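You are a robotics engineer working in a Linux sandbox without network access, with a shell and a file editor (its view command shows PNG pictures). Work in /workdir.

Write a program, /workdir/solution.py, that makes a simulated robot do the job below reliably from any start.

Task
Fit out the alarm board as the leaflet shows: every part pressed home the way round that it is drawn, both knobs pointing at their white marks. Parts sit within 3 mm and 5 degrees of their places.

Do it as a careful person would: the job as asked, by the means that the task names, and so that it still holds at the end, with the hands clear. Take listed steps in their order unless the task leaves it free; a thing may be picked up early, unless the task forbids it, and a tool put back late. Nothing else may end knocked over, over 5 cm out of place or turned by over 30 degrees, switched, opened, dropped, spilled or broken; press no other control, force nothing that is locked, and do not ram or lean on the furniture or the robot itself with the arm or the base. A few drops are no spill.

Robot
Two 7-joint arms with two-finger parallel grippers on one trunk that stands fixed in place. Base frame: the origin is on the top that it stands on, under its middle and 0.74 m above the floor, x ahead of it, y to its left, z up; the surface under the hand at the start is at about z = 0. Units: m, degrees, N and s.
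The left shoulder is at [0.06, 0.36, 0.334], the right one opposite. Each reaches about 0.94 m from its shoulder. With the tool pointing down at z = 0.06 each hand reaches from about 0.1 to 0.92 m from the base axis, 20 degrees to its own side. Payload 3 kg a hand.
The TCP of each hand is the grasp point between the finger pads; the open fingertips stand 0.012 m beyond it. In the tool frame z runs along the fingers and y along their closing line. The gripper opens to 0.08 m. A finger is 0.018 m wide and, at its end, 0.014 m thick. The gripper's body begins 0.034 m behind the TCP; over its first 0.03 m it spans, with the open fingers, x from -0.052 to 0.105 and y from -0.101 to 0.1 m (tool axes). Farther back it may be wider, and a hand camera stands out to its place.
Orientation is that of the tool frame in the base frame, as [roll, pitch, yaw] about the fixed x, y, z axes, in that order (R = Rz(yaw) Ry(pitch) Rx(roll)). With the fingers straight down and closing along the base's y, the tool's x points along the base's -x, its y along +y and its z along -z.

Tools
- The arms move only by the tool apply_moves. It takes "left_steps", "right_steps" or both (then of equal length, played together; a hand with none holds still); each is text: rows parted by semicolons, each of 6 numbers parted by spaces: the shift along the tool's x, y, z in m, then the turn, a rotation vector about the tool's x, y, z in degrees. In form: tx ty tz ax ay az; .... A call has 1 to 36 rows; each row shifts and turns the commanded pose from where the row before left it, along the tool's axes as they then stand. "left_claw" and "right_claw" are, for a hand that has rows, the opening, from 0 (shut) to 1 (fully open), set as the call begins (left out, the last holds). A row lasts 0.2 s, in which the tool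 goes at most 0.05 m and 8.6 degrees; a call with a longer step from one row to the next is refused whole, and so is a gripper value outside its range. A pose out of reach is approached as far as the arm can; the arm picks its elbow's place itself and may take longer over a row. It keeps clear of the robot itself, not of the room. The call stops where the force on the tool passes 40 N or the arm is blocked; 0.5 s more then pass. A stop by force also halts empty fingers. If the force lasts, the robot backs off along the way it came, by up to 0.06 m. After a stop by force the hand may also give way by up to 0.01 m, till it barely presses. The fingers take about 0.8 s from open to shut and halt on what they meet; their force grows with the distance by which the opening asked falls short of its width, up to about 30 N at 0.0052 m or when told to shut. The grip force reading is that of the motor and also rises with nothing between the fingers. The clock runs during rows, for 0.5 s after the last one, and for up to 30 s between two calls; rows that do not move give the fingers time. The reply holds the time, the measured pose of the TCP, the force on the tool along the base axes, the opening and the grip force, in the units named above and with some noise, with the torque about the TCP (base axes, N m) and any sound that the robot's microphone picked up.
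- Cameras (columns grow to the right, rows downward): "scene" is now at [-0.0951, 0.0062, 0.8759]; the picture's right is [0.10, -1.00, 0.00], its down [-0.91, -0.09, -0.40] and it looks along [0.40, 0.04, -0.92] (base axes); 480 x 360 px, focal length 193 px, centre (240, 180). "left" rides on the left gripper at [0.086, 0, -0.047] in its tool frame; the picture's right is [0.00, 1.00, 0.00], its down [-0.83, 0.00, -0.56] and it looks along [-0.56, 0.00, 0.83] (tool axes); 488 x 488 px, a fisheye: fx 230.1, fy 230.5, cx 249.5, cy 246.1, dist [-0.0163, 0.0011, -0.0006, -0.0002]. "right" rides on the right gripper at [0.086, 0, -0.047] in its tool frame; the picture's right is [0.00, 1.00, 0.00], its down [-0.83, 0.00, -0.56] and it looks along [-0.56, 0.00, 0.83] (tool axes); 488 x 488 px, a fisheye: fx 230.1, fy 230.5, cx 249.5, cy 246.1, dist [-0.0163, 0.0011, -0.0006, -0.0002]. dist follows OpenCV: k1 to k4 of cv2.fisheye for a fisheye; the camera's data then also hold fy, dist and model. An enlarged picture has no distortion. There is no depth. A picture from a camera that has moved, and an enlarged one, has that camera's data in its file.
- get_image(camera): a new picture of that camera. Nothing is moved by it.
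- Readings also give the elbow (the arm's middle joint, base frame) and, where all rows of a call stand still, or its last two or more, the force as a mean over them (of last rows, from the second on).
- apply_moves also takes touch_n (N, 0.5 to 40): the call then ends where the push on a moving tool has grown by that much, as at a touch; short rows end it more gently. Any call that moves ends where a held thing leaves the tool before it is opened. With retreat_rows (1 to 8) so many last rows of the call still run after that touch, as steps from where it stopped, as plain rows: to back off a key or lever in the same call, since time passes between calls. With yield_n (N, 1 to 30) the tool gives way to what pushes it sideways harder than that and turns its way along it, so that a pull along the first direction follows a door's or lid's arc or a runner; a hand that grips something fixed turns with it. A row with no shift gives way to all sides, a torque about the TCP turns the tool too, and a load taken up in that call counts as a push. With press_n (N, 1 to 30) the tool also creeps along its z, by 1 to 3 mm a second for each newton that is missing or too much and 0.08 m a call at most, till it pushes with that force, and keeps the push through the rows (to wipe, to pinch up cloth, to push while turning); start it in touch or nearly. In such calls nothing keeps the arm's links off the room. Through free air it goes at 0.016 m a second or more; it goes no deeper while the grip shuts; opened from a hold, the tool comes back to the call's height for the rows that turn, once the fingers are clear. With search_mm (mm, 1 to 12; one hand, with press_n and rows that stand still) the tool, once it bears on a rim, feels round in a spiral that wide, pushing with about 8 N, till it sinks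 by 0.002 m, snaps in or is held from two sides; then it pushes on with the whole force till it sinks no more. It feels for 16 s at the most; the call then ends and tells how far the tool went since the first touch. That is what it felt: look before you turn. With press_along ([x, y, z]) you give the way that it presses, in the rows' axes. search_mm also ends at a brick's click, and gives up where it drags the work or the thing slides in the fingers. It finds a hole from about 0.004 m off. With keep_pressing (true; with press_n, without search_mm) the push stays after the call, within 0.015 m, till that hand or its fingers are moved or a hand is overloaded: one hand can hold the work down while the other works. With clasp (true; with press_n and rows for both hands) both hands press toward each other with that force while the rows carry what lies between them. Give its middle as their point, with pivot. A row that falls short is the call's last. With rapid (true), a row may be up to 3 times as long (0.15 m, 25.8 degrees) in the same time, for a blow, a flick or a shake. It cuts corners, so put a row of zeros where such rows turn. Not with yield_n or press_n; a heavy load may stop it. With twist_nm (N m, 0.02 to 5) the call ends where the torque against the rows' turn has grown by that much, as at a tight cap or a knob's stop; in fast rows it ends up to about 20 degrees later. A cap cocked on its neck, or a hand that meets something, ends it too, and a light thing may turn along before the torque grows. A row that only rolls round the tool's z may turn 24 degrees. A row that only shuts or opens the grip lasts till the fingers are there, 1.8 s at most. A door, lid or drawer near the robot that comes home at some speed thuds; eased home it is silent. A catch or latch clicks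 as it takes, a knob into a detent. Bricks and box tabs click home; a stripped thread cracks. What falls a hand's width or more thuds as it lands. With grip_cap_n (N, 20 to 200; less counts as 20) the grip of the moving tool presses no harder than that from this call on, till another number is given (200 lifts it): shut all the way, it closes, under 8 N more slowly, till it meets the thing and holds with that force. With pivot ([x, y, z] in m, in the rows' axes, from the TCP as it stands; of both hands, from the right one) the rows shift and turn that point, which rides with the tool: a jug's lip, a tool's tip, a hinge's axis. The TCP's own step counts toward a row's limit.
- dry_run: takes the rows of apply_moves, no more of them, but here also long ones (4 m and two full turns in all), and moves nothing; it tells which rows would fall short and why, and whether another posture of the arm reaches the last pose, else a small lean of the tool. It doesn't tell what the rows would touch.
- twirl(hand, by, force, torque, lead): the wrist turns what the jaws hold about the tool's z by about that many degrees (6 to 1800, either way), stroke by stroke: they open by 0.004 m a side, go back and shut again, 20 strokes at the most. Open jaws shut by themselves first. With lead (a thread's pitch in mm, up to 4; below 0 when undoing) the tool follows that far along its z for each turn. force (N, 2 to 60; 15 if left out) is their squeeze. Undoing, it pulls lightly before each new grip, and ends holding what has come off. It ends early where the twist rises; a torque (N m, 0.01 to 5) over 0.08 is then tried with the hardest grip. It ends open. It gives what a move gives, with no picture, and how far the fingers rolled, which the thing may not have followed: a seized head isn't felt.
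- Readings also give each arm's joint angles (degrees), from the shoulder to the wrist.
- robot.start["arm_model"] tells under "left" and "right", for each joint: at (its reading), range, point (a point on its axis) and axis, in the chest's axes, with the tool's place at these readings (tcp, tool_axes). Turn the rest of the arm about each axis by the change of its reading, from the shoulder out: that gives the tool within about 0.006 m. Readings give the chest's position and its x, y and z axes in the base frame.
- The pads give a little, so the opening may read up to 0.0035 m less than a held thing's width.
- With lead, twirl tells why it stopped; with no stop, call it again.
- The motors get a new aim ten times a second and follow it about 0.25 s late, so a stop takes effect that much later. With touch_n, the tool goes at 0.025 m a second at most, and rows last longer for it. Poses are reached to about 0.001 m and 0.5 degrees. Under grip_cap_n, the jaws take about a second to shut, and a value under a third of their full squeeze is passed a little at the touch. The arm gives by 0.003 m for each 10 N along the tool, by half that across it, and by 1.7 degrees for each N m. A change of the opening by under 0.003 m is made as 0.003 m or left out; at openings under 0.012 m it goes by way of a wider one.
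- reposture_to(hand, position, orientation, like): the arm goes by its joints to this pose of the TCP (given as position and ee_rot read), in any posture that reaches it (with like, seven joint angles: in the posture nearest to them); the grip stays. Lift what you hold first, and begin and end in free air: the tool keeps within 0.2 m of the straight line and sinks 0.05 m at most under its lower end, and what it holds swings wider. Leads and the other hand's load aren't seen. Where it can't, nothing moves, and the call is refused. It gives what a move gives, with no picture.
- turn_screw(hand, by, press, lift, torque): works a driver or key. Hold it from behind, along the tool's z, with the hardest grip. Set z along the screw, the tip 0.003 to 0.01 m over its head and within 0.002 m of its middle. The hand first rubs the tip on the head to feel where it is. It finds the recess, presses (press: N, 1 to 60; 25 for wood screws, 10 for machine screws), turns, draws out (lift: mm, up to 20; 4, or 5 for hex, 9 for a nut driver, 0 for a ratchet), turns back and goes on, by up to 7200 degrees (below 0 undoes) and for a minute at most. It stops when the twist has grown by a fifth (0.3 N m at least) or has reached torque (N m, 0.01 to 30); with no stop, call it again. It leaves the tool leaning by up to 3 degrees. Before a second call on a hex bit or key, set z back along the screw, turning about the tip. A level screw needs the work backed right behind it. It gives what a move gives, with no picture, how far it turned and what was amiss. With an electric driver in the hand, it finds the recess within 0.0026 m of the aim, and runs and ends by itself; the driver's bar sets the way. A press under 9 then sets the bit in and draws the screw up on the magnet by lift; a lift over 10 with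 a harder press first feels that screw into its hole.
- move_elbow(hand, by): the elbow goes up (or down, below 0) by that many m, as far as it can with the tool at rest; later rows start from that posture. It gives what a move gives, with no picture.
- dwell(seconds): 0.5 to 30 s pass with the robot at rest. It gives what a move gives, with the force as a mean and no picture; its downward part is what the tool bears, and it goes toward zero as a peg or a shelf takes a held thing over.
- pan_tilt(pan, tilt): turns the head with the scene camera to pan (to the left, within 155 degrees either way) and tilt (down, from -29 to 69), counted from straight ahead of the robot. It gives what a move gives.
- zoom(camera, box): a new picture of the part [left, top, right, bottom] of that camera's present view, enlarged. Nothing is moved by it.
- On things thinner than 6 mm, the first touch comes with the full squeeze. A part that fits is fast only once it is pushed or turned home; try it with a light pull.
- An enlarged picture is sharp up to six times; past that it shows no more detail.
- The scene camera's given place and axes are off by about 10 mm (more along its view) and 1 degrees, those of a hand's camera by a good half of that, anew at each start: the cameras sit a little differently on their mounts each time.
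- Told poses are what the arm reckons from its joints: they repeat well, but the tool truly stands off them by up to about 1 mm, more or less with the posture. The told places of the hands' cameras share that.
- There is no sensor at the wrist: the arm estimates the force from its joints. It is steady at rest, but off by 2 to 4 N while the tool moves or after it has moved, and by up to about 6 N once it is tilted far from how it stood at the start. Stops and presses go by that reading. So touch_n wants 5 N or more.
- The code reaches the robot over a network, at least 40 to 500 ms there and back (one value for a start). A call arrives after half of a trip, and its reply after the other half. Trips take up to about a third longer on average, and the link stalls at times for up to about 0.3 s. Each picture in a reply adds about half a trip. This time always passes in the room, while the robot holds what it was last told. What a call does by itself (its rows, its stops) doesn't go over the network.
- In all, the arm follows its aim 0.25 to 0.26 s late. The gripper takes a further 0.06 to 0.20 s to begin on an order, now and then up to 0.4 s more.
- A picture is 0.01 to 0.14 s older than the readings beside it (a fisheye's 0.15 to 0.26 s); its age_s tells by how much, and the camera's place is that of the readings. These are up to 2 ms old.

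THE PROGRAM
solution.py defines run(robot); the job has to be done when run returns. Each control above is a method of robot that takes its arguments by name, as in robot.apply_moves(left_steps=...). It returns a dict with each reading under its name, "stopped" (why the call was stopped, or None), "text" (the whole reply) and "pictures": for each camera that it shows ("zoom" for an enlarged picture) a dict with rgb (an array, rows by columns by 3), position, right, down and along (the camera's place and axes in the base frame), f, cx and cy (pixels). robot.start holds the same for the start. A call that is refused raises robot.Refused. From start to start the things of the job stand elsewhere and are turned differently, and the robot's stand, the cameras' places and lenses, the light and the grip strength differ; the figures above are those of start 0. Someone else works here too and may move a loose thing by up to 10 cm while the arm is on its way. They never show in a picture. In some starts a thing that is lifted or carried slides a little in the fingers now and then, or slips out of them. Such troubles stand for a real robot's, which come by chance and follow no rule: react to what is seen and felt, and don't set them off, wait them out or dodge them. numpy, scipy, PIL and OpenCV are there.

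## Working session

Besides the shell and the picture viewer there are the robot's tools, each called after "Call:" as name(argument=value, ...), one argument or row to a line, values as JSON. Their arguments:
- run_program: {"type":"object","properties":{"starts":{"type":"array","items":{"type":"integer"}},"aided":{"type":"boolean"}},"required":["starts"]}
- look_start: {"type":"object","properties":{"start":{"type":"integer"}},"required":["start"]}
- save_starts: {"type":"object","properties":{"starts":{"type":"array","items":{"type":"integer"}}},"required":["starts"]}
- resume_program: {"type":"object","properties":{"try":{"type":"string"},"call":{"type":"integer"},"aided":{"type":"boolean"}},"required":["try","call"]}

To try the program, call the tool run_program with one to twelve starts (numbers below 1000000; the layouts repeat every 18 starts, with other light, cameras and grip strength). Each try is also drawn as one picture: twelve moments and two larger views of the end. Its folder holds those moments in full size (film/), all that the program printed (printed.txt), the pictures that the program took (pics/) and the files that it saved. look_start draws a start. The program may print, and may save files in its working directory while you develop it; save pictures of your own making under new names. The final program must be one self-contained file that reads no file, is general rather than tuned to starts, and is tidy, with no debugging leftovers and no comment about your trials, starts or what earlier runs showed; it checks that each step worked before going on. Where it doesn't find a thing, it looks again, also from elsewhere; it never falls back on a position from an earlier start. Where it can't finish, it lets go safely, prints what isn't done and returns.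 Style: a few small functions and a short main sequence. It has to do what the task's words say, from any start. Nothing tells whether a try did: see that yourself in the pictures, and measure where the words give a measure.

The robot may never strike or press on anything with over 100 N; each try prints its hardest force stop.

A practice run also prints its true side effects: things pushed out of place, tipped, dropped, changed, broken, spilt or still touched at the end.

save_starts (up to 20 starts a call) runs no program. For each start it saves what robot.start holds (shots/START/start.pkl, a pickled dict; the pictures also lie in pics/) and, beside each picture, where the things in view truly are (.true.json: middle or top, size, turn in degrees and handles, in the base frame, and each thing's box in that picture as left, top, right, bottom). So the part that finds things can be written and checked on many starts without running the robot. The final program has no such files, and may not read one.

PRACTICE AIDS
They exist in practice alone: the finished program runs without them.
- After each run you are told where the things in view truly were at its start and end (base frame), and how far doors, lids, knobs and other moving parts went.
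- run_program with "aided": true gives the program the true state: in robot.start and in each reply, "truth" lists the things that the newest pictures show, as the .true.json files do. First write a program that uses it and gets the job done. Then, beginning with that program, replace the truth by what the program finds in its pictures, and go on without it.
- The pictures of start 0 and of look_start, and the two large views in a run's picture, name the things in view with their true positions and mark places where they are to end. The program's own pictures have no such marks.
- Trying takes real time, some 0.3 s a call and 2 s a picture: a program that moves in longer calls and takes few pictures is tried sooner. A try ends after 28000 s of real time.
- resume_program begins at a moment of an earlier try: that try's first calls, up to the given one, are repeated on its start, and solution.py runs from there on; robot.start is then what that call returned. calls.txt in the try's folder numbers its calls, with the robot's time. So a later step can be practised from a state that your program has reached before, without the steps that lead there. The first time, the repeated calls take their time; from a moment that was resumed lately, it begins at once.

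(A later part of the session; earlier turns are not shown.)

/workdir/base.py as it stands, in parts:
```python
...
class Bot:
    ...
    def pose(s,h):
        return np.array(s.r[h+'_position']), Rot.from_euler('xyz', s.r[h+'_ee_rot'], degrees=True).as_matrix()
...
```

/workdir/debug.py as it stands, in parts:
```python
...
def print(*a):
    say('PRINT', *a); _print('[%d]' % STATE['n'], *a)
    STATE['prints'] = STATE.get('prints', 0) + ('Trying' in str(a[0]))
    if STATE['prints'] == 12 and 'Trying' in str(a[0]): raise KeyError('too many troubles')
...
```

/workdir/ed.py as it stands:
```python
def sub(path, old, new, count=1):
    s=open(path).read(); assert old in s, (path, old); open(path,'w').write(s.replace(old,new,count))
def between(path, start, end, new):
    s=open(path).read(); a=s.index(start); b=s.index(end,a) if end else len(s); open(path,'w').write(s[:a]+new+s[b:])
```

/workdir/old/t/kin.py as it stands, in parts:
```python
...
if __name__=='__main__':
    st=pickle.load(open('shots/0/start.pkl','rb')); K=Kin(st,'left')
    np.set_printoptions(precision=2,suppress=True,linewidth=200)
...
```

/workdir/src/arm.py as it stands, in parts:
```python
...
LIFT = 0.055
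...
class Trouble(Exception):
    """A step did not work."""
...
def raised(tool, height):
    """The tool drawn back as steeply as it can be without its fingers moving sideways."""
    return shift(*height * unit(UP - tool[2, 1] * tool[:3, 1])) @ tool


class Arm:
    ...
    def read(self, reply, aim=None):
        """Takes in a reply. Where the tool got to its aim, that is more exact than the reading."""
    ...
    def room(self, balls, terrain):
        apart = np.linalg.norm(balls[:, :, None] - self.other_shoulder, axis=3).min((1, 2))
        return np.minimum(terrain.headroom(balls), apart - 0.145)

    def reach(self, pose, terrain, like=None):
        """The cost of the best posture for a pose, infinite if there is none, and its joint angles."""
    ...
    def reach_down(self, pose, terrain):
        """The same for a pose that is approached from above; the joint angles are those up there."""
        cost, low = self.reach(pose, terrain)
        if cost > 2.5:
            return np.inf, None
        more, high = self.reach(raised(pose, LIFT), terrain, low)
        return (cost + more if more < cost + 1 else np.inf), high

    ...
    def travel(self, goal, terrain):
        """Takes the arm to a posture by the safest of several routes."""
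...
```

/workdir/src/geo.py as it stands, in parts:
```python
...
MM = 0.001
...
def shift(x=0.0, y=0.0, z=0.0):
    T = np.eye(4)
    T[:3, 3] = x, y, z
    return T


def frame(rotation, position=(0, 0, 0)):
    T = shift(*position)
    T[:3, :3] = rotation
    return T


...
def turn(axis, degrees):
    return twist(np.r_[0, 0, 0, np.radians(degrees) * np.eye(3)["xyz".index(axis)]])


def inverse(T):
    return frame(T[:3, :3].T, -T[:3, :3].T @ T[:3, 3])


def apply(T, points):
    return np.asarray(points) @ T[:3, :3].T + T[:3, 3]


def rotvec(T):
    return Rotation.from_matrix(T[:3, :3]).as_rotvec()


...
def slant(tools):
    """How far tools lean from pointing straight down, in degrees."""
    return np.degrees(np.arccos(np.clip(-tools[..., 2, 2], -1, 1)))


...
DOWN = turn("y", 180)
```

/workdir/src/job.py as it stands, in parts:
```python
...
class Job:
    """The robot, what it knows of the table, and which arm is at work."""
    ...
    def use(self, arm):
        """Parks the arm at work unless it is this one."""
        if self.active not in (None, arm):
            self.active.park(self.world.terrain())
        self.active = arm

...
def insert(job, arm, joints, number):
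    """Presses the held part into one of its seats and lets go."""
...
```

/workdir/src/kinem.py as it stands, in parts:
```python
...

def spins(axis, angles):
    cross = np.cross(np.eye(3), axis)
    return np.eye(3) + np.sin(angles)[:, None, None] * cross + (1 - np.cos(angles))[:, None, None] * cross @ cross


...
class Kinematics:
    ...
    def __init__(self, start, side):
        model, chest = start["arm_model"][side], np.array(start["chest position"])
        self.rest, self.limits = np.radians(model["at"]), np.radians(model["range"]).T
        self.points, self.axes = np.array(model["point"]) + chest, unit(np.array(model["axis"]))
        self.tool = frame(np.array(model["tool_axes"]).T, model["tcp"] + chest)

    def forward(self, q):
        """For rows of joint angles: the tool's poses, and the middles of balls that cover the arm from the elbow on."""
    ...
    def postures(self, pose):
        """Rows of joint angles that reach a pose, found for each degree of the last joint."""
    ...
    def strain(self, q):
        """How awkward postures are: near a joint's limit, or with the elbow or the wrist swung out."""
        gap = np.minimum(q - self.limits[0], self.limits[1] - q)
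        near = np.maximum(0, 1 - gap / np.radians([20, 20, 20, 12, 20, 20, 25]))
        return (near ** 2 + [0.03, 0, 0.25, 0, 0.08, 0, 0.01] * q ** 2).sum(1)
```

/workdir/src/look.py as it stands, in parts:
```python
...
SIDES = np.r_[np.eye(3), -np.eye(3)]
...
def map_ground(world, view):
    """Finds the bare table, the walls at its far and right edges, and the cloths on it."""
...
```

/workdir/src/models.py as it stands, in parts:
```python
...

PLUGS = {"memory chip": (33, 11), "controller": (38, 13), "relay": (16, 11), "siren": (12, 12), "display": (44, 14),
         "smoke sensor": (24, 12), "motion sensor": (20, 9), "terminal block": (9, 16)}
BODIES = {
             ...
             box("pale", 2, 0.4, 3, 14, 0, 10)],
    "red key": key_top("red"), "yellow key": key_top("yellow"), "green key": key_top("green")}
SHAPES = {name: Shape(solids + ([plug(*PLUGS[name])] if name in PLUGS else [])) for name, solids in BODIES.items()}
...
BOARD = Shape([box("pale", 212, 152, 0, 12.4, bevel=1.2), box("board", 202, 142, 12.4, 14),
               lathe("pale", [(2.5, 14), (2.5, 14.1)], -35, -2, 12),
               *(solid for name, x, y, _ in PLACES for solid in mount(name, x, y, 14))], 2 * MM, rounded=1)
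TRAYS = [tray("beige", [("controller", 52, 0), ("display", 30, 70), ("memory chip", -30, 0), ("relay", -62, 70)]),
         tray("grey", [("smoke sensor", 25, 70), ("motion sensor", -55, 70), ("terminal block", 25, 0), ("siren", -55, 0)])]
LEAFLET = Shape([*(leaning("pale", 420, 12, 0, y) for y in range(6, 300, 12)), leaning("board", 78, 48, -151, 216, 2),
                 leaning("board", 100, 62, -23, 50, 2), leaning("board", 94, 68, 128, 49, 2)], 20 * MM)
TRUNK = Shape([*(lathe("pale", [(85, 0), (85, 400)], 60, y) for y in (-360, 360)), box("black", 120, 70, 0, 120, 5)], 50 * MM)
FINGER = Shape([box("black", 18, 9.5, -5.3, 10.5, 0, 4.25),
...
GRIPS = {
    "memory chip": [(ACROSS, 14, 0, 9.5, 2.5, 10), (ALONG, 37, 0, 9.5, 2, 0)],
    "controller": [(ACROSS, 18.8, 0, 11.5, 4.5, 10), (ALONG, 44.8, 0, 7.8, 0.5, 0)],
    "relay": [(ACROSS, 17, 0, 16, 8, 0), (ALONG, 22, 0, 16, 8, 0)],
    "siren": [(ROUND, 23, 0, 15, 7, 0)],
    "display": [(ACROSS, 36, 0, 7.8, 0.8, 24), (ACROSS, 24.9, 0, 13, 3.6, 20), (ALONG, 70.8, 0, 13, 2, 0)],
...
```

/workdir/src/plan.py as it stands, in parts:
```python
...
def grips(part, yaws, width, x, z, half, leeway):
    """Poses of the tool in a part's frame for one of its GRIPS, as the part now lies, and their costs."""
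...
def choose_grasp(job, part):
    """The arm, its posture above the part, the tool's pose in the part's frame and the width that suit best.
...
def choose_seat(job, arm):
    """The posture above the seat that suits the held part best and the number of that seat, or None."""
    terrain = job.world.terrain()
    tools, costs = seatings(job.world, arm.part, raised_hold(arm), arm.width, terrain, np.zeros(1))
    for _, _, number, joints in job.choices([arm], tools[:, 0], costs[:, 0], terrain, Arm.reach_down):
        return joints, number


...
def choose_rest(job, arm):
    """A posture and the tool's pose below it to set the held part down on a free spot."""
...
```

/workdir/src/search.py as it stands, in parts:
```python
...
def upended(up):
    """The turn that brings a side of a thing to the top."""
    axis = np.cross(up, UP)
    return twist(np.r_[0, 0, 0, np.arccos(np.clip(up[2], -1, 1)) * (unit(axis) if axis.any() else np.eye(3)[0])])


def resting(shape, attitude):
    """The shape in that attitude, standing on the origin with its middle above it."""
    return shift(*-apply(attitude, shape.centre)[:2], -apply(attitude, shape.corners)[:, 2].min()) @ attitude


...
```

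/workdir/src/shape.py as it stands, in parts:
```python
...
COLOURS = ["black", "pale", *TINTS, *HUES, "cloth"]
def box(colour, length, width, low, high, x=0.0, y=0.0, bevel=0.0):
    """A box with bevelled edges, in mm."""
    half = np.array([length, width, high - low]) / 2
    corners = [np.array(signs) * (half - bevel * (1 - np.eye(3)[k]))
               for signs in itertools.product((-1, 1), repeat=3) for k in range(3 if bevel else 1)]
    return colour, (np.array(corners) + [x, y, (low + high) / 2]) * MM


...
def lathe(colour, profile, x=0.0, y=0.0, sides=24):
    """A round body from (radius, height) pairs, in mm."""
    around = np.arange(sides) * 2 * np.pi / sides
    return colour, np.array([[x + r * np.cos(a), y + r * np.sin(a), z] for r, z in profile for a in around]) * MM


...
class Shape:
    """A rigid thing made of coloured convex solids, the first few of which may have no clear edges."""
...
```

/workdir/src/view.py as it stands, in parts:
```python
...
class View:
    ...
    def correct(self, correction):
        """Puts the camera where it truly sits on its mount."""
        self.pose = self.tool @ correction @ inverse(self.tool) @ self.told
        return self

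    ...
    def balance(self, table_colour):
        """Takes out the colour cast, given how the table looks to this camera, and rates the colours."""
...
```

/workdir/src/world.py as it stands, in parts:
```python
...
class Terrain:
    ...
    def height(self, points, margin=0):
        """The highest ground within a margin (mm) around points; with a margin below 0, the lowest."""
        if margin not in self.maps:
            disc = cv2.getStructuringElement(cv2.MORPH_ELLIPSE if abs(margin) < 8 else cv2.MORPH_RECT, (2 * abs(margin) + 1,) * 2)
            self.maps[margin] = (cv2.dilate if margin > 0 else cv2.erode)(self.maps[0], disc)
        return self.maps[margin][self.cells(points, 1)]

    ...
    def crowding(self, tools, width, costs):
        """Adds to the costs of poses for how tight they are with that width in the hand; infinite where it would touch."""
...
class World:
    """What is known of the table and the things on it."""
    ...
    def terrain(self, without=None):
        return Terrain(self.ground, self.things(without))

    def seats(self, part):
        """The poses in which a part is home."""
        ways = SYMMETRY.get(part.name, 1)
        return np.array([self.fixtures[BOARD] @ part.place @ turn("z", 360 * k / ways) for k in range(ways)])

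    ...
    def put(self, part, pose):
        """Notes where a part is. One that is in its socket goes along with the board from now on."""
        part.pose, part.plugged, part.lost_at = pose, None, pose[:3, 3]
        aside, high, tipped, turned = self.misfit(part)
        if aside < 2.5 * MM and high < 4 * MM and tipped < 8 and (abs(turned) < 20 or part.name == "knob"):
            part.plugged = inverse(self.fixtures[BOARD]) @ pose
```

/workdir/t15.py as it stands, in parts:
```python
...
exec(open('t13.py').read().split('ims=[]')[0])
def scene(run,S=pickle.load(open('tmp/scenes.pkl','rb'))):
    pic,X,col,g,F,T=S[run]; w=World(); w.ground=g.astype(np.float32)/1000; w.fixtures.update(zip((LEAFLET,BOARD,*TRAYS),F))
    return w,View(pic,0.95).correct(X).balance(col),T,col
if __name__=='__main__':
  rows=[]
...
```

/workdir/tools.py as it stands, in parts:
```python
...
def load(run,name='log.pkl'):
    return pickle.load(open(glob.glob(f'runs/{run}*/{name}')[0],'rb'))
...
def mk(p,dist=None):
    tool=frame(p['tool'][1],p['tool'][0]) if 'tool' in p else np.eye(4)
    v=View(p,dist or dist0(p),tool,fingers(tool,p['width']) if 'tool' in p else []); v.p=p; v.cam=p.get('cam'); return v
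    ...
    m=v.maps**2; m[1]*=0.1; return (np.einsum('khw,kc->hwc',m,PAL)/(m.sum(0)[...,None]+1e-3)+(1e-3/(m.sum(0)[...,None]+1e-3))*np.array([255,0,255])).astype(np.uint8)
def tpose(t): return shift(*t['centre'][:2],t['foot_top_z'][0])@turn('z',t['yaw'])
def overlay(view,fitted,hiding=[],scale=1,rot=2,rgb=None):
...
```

```bash
cd /workdir
cat > psim.py <<'E'
"""ideal-execution planning simulator: python3 psim.py seeds..."""
import sys, pickle, time; sys.path.insert(0, 'src')
from job import *
np.set_printoptions(precision=0, suppress=True, linewidth=200)
S = pickle.load(open('tmp/scenes.pkl', 'rb')); START = pickle.load(open('shots/0/start.pkl', 'rb'))
NAMES = {'memory chip': 'memory', 'controller': 'controller', 'relay': 'relay', 'siren': 'siren', 'display': 'display', 'smoke sensor': 'smoke', 'motion sensor': 'motion', 'terminal block': 'terminal', 'knob': 'knob', 'red key': 'red', 'yellow key': 'yellow key', 'green key': 'green key'}
class R: start = START; Refused = KeyError
def swing(a, q): a.joints = q; a.pose = a.kinematics.forward(q[None])[0][0]; a.count += 1
def slide(a, T):
    o = a.kinematics.postures(T)
    if not len(o): raise Trouble('no ik in slide')
    swing(a, o[((o - a.joints) ** 2).sum(1).argmin()])
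Arm.swing = swing; Arm.count = 0
def make(run, rng, scatter=0):
    pic, X, col, g, F, T = S[run]; j = Job.__new__(Job); j.robot = R; w = j.world = World(); j.failures = []; j.active = None
    j.arms = [Arm(R, s) for s in ('left', 'right')]
    for a in j.arms: o = a.kinematics.postures(a.parking); swing(a, o[a.kinematics.strain(o).argmin()])
    w.ground = g.astype(np.float32) / 1000; w.fixtures.update(zip((LEAFLET, BOARD, *TRAYS), F)); used = set()
    for p in w.parts:
        n = next((n for n in T if NAMES[p.name] in n and n not in used), None); used.add(n)
        if n is None: p.pose = shift(.16, 0, 0); continue
        t = T[n]; A = turn('z', t['yaw'])
        if t['tilt'] > 45:
            h = t['foot_top_z'][1] - t['foot_top_z'][0]
            c = [A @ upended(u) for u in SIDES[SIDES[:, 2] == 0]]; c = sorted(c, key=lambda A: abs(np.ptp(apply(A, p.shape.corners)[:, 2]) - h) + rng.random() * 1e-4); A = turn('z', 90 * rng.integers(4)) @ c[0]
        p.pose = shift(*t['centre'][:2], t['foot_top_z'][0]) @ resting(p.shape, A)
    for p in rng.permutation(w.parts)[:scatter]:
        ter = w.terrain(without=p); A = turn('z', rng.uniform(0, 360)) @ frame(p.pose[:3, :3])
        for _ in range(200):
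            a = rng.uniform(0, 7); c = p.middle + rng.uniform(.03, .1) * np.array([np.cos(a), np.sin(a), 0]); P = shift(*c[:2]) @ resting(p.shape, A)
            pts = apply(P, p.shape.edges[:, 0]); h = ter.height(pts, 2)
            if np.ptp(h) < MM and h[0] < .006: p.pose = shift(0, 0, h[0]) @ P; break
    return j
def play(j, log):
    w = j.world
    for p in w.parts:
        for k in range(5):
            try:
                try: arm, q, grip, width = choose_grasp(j, p)
                except Trouble:
                    if 'make_room' not in globals(): raise
                    log.append('%s ROOM' % p.name); raise
                j.use(arm); arm.travel(q, w.terrain()); slide(arm, p.pose @ grip); Q.append(arm.joints)
                arm.part, arm.held, arm.width, p.pose = p, inverse(grip), width - .0007, None
                slide(arm, shift(0, 0, LIFT) @ arm.pose); way = choose_seat(j, arm)
                if way: arm.travel(way[0], w.terrain()); tool = w.seats(p)[way[1]] @ grip
                else: q, tool = choose_rest(j, arm); arm.travel(q, w.terrain())
                slide(arm, tool); Q.append(arm.joints); w.put(p, tool @ arm.held); arm.part = None; slide(arm, raised(tool, LIFT))
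                if way: break
            except Trouble as e:
                log.append('%s %s: %s' % (p.name, p.pose is not None and (p.middle * 1e3, 'up%.0f' % slant(p.pose @ DOWN)), e))
                for a in j.arms: a.part = None
                w.put(p, w.seats(p)[0]); break
        else: log.append('%s LOOP' % p.name); w.put(p, w.seats(p)[0])
        if k: log.append('%s+%d' % (p.name[:3], k))
Q = []
if __name__ == '__main__':
    scatter = int(sys.argv[1])
    for seed in map(int, sys.argv[2:]):
        for run in S:
            rng = np.random.default_rng([seed, int(run[9:])]); j = make(run, rng, scatter); log = []; t = time.time(); play(j, log)
            print(seed, run[4:], '%.0fs' % (time.time() - t), '; '.join(log).replace('array', ''), flush=True)
    print(np.degrees(np.percentile(Q, [0, 2, 98, 100], axis=0)))
E
python3 - <<E
from ed import *
sub('src/kinem.py','''        self.rest, self.limits = np.radians(model["at"]), np.radians(model["range"]).T
''','''        self.rest, self.limits = np.radians(model["at"]), np.radians(np.transpose(model["range"]).clip(*PLAIN))
''')
sub('src/kinem.py','''def spins(axis''','''# The joint angles within which the elbow stays up and the wrist is not flipped.
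PLAIN = np.array([[-125, -80, -80, 0, -100, -30, -360], [125, 99, 80, 180, 100, 130, 360]])


def spins(axis''')
sub('src/models.py','''TRUNK = Shape([*(lathe("pale", [(85, 0), (85, 400)], 60, y) for y in (-360, 360)), box("black", 120, 70, 0, 120, 5)], 50 * MM)''',
'''# The room that the robot keeps around its two columns and its mast.
TRUNK = Shape([*(lathe("pale", [(101, 0), (101, 400)], 60, y, 36) for y in (-360, 360)),
               box("black", 140, 110, 0, 120, 5), box("black", 130, 110, 0, 900, -15)], 50 * MM)''')
E
cat > /tmp/fix.py <<'E'
E
sed -i 's/np.transpose(model\["range"\]).clip(\*PLAIN)/np.clip(np.transpose(model["range"]), *PLAIN)/' src/kinem.py
time python3 psim.py 0 0
```

```text
0 start2 21s rel+2; ter+1; knob (([ 83., 180.,   8.]), 'up0'): the right arm found no way; red key (([ 177., -338.,    6.]), 'up0'): no hand can take it
0 start3 26s rel+2; ter+1; knob (([203., 309.,   8.]), 'up0'): no hand can take it; yellow key (([ 206., -299.,    6.]), 'up0'): no hand can take it
0 start6 24s relay False: the left arm found no way; siren (([ 330., -150.,   16.]), 'up0'): the left arm found no way; terminal block (([190.,   0.,  12.]), 'up4'): the right arm found no way; ter+1; kno+1; red key (([ 159., -208.,    6.]), 'up0'): the left arm found no way
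0 start8 27s rel+1; yel+1; green key (([ 223., -553.,    6.]), 'up0'): no hand can take it
0 start9 23s rel+2; ter+1
0 start11 28s con+3; rel+1; terminal block False: the right arm found no way; ter+2
0 start12 22s rel+2; smoke sensor (([331., -86.,   8.]), 'up90'): no hand can take it; knob (([203., 287.,   8.]), 'up0'): no hand can take it; yellow key (([ 238., -355.,    6.]), 'up0'): no hand can take it
0 start15 25s rel+1; ter+1; kno+1
0 start16 25s rel+1; ter+1; red key (([ 140., -181.,    6.]), 'up0'): the left arm found no way
0 start17 21s relay (([150., -40.,  13.]), 'up8'): the left arm found no way; rel+1; ter+1; red key (([ 161., -503.,    6.]), 'up0'): no hand can take it; yellow key (([ 245., -511.,   11.]), 'up0'): no hand can take it; green key (([ 153., -452.,    6.]), 'up0'): no hand can take it
[[ -35.    7.  -15.   38.  -81.  -18. -190.]
 [  -7.   13.   -5.   50.  -55.   -2. -184.]
 [  65.   74.   43.  164.   28.   79.   91.]
 [  74.   81.   57.  167.   69.  114.  101.]]
real	4m3.959s
user	4m1.806s
sys	0m2.496s
```

```bash
cd /workdir && ls runs/017_start17/film; python3 - <<E
import cv2,glob
f=sorted(glob.glob('runs/017_start17/film/*'))
im=cv2.imread('runs/017_start17/film.png'); print(im.shape)
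cv2.imwrite('tmp/a.png',im[-im.shape[0]//2:][::1])
E
```

```text
00_0s.png
01_41s.png
02_89s.png
03_125s.png
04_195s.png
05_303s.png
06_467s.png
07_606s.png
08_748s.png
09_874s.png
10_1077s.png
11_1302s.png
(1000, 1280, 3)
```

View /workdir/runs/017_start17/film.png

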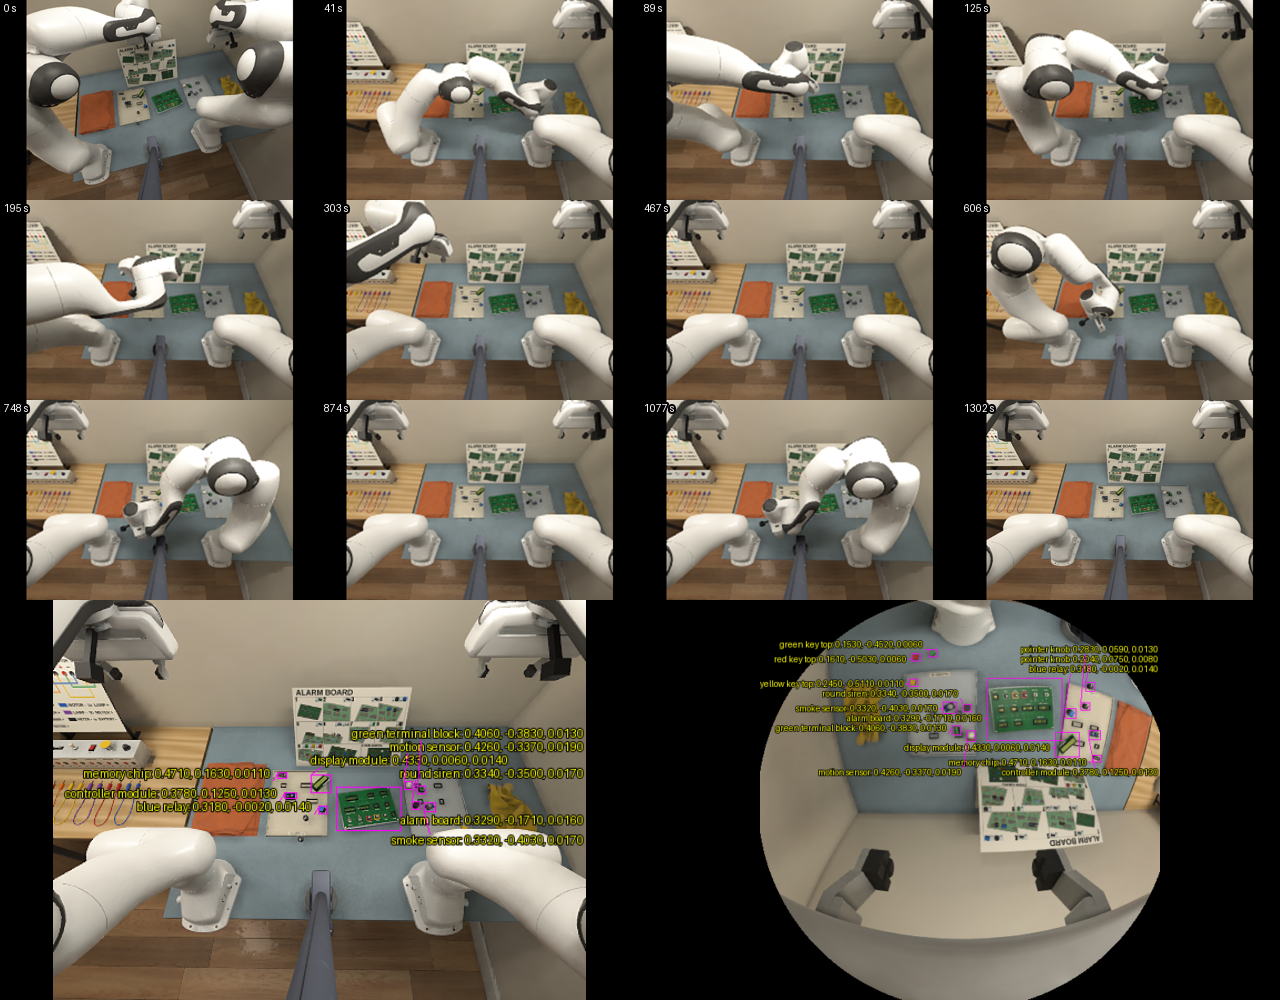

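```bash
cd /workdir && python3 - <<E
from ed import *
sub('src/models.py','''box("black", 140, 110, 0, 120, 5), box("black", 130, 110, 0, 900, -15)]''','''box("black", 130, 110, 0, 360), box("black", 200, 110, 0, 900, -140)]''')
E
cat > t21.py <<'E'
from psim import *
def why(run,idx):
    j=make(run,np.random.default_rng(0)); w=j.world; p=w.parts[idx]
    for o in w.parts[:idx]: w.put(o,w.seats(o)[0])
    T=w.terrain(without=p); print(run,p.name,p.middle*1e3,'yaw',np.degrees(rotvec(p.pose)[2]))
    for row in GRIPS[p.name]:
        (fr,c),width=grips(p,*row),row[1]*MM; tools=p.pose@fr; c2=T.crowding(tools,width,c); ok=np.flatnonzero(c2<np.inf); print(' grips',(c<np.inf).sum(),'free',len(ok))
        for a in j.arms:
            rows=[]
            for k in ok[np.argsort(c2[ok])][:400]:
                o=a.kinematics.postures(tools[k])
                if len(o):
                    s=a.kinematics.strain(o); room=a.room(a.kinematics.forward(o)[1],T); rows.append((room.max(),s.min(),a.reach(tools[k],T)[0],a.reach_down(tools[k],T)[0],slant(tools[k]),o[room.argmax()]))
            print('  ',a.side,'ik',len(rows),'reach',sum(r[2]<np.inf for r in rows),'down',sum(r[3]<np.inf for r in rows), [('room %.0f strain %.1f reach %.1f slant %.0f'%(r[0]*1e3,r[1],r[2],r[4]),np.degrees(r[5]).round().tolist()) for r in sorted(rows,key=lambda r:(r[2],-r[0]))[:1]])
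for run,idx in CASES: why('009_start%d'%run,idx)
E
(echo "CASES=[(2,10),(3,8),(3,9),(3,11),(8,12),(12,11),(17,10),(17,11),(17,12)]"; cat t21.py) | python3 -
```

```text
009_start2 red key [ 177. -338.    6.] yaw 75.99999999999999
 grips 784 free 0
   left ik 0 reach 0 down 0 []
   right ik 0 reach 0 down 0 []
009_start3 knob [203. 309.   8.] yaw -77.0
 grips 2112 free 0
   left ik 0 reach 0 down 0 []
   right ik 0 reach 0 down 0 []
009_start3 knob [162. 208.   8.] yaw 118.00000000000001
 grips 2112 free 440
   left ik 258 reach 94 down 45 [('room 17 strain 0.0 reach 0.6 slant 40', [-39.0, 92.0, 69.0, 155.0, -83.0, 113.0, 45.0])]
   right ik 361 reach 301 down 254 [('room 38 strain 0.1 reach 0.1 slant 10', [11.0, 74.0, 66.0, 116.0, -83.0, 52.0, -11.0])]
009_start3 yellow key [ 206. -299.    6.] yaw -4.999999999999999
 grips 784 free 2
   left ik 2 reach 0 down 0 [('room -337 strain 0.1 reach inf slant 4', [24.0, 89.0, 75.0, 88.0, -84.0, 74.0, -74.0])]
   right ik 0 reach 0 down 0 []
009_start8 green key [ 223. -553.    6.] yaw -167.0
 grips 784 free 25
   left ik 0 reach 0 down 0 []
   right ik 25 reach 0 down 0 [('room -1795 strain 0.1 reach inf slant 24', [21.0, 34.0, -60.0, 158.0, 64.0, 49.0, -205.0])]
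009_start12 yellow key [ 238. -355.    6.] yaw 151.0
 grips 784 free 0
   left ik 0 reach 0 down 0 []
   right ik 0 reach 0 down 0 []
009_start17 red key [ 161. -503.    6.] yaw -97.0
 grips 756 free 0
   left ik 0 reach 0 down 0 []
   right ik 0 reach 0 down 0 []
009_start17 yellow key [ 245. -511.   11.] yaw 68.0
 grips 784 free 0
   left ik 0 reach 0 down 0 []
   right ik 0 reach 0 down 0 []
009_start17 green key [ 153. -452.    6.] yaw -136.0
 grips 756 free 0
   left ik 0 reach 0 down 0 []
   right ik 0 reach 0 down 0 []
```

```bash
cd /workdir && python3 - <<E
from psim import *
ims=[]
for run in (2,3,8,12,17,6):
    j=make('009_start%d'%run,np.random.default_rng(0)); T=j.world.terrain().maps[0]
    im=cv2.applyColorMap((np.sqrt(T.clip(0,.1)/.1)*255).astype(np.uint8),cv2.COLORMAP_TURBO)[250:1100,150:1750][::-1,::-1]
    ims.append(cv2.putText(cv2.resize(im,None,fx=.42,fy=.42,interpolation=cv2.INTER_AREA),str(run),(5,25),0,1,(255,255,255),2))
cv2.imwrite('tmp/a.png',np.vstack([np.hstack(ims[i:i+2]) for i in (0,2,4)]))
E
```

```text
(no output)
```

View /workdir/tmp/a.png

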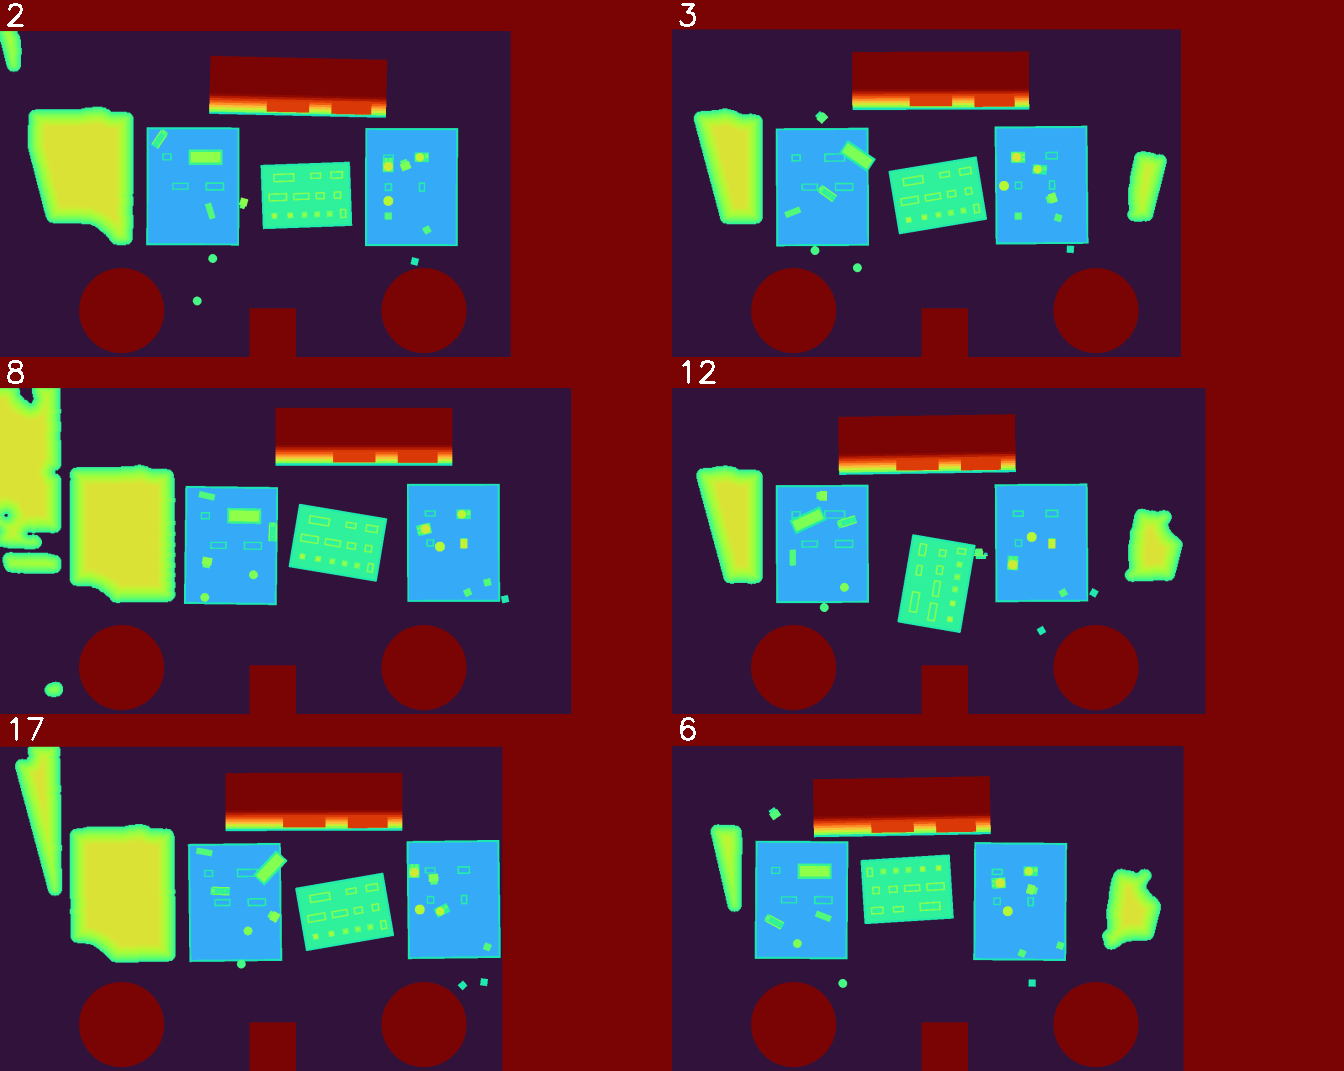

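```bash
cd /workdir && cat tools.py | head -40; sed -n 1,12p t13.py; python3 - <<E
from tools import *
from look import *
exec(open('t13.py').read().split('ims=[]')[0])
S=pickle.load(open('tmp/scenes.pkl','rb')); ims=[]
for run in ('009_start2','009_start8','009_start17','009_start3'):
    L=load(run); pic,X,col,g,F,T=S[run]; v=mk(L[0],0.95); v.correct(X).balance(col); w=World(); map_ground(w,v)
    print(run,v.size,np.argmax(w.ground[:,1100]>1)-300,np.argmin(w.ground[500]>1)-1100,[ (n,t['centre']) for n,t in T.items() if 'dust' in n])
    k=660/v.size[0]
    ims+=[cv2.resize(v.raw[...,::-1].astype(np.uint8),None,fx=k,fy=k)[:330],cv2.resize(np.dstack([v.maps[COLOURS.index(c)] for c in ('table','grey','cloth')])*255,None,fx=k,fy=k).astype(np.uint8)[:330]]
cv2.imwrite('tmp/a.png',np.vstack([np.hstack(ims[i:i+2]) for i in range(0,8,2)]))
E
grep -h "overview" runs/01[345]*/trace.txt | sed 's/.*walls//' | sort | uniq -c
```

```text
import sys,os; os.environ['OMP_NUM_THREADS']='1'; os.environ['OPENBLAS_NUM_THREADS']='1'; sys.path.insert(0,'src')
import pickle,glob,json,time
from view import *
from fit import *
from search import *
from models import *
from mont import mont
np.set_printoptions(precision=2,suppress=True,linewidth=200)
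PAL=np.array([(0,0,0),(200,200,200),(200,150,120),(160,160,160),(170,220,240),(0,0,255),(0,60,170),(0,140,255),(0,230,255),(90,230,170),(90,255,90),(0,110,0),(255,140,40),(120,0,120)],np.float32)
def load(run,name='log.pkl'):
    return pickle.load(open(glob.glob(f'runs/{run}*/{name}')[0],'rb'))
def ray0(p):
    h,w=p['rgb'].shape[:2]; return np.array(p['along'])+np.array(p['right'])*(w/2-p['cx'])/p['f']+np.array(p['down'])*(h/2-p['cy'])/p['f']
def dist0(p): return min(1.2,(p['position'][2]-0.012)/max(0.2,-ray0(p)[2]))
def aim(p): return p['position']+ray0(p)*dist0(p)
def fingers(tool,w): return [(FINGER,tool@turn('z',a)@shift(0,w/2,0)) for a in(0,180)]
def mk(p,dist=None):
    tool=frame(p['tool'][1],p['tool'][0]) if 'tool' in p else np.eye(4)
    v=View(p,dist or dist0(p),tool,fingers(tool,p['width']) if 'tool' in p else []); v.p=p; v.cam=p.get('cam'); return v
def table_colour(views,B):
    a=np.arange(200)*2*np.pi/200; c=np.c_[np.cos(a),np.sin(a)]; c/=np.abs(c).max(1,keepdims=True)
    P=apply(B,np.c_[c*[0.125,0.095],0*a]); out=[]
    for v in views:
        u=v.pixels(P); out.append(v.sample(u[None],v.raw)[0][v.shows(u)])
    out=np.concatenate(out); return np.median(out/out.mean(1,keepdims=True),0)
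def classes(v):
    m=v.maps**2; m[1]*=0.1; return (np.einsum('khw,kc->hwc',m,PAL)/(m.sum(0)[...,None]+1e-3)+(1e-3/(m.sum(0)[...,None]+1e-3))*np.array([255,0,255])).astype(np.uint8)
def tpose(t): return shift(*t['centre'][:2],t['foot_top_z'][0])@turn('z',t['yaw'])
def overlay(view,fitted,hiding=[],scale=1,rot=2,rgb=None):
    im=cv2.resize(np.ascontiguousarray((view.raw if rgb is None else rgb)[...,::-1]),None,fx=scale,fy=scale,interpolation=cv2.INTER_CUBIC)
    im=(255*(im.clip(0,255)/255.)**0.7).astype(np.uint8)
    for k,(sh,T) in enumerate(fitted):
        _,px,_,c,_=outline(sh,T,view,fitted[:k]+fitted[k+1:]+hiding)
        for u,cc in zip(px,c): cv2.circle(im,tuple((((u+0.5)*scale-0.5)*16).round().astype(int)),13,(255,0,255) if cc[0]!=cc[1] else (255,255,0),-1,cv2.LINE_AA,4)
    return np.ascontiguousarray(np.rot90(im,rot))
def show(T): return (T[:3,3]*1e3).round(1),Rotation.from_matrix(T[:3,:3]).as_euler('xyz',degrees=True).round(1)
RUNS=['008']+[f'009_start{s}' for s in (2,3,6,8,9,11,12,15,16,17)]
def dimfit(spec,dims,free,views,poses,spread,blurs=(1,0.6,0.4,0.3,0.25),step=0.8*MM,dimsd=1.0,others=None,aspect=False):
    """dims shared, one pose per view (spread in mm, deg). spec(dims,view)->solids"""
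    dims=dict(dims); poses=list(poses); prior=(np.array(spread)*np.repeat([MM,np.pi/180],3))**-2.; moved=np.zeros((len(views),6)); nf=len(free)+aspect
from tools import *
from look import *
# offline test: overview from the 2x picture, survey from the old tiles pasted into one mosaic
def mosaic(ps):
    x0=max(p['cx'] for p in ps); y0=max(p['cy'] for p in ps)
    W=int(round(x0-min(p['cx'] for p in ps)))+480; H=int(round(y0-min(p['cy'] for p in ps)))+360
    rgb=np.zeros((H,W,3),np.uint8)+120
    for p in ps:
        M=np.float32([[1,0,x0-p['cx']],[0,1,y0-p['cy']]]); cv2.warpAffine(p['rgb'],M,(W,H),rgb,borderMode=cv2.BORDER_TRANSPARENT)
    return {**ps[0],'rgb':rgb,'cx':x0,'cy':y0}
NAMES={'controller':'controller module','relay':'blue relay','siren':'round siren','display':'display module','terminal block':'green terminal block','knob':'pointer knob'}
def truths(T,name): return [t for k,t in T.items() if k.startswith(NAMES.get(name,name))]
009_start2 [480 360] 726 -566 [('yellow duster', [0.328, -0.593, 0.016])]
009_start8 [480 360] 726 -710 []
009_start17 [480 360] 722 -546 [('yellow duster', [0.328, -0.693, 0.016])]
009_start3 [480 360] 730 -562 [('yellow duster', [0.328, -0.493, 0.016])]
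      1 ', 724, -618) 2s
      2 ', 724, -618) 3s
     25 ', 724, -620) 2s
      5 ', 724, -620) 3s
      1 ', 724, -656) 2s
      1 , 722, -618) 3s
      7 , 722, -620) 2s
      3 , 722, -620) 3s
      1 , 722, -656) 2s
      1 , 726, -526) 2s
     11 , 728, -722) 2s
      1 , 744, -568) 2s
      3 , 762, -762) 2s
```

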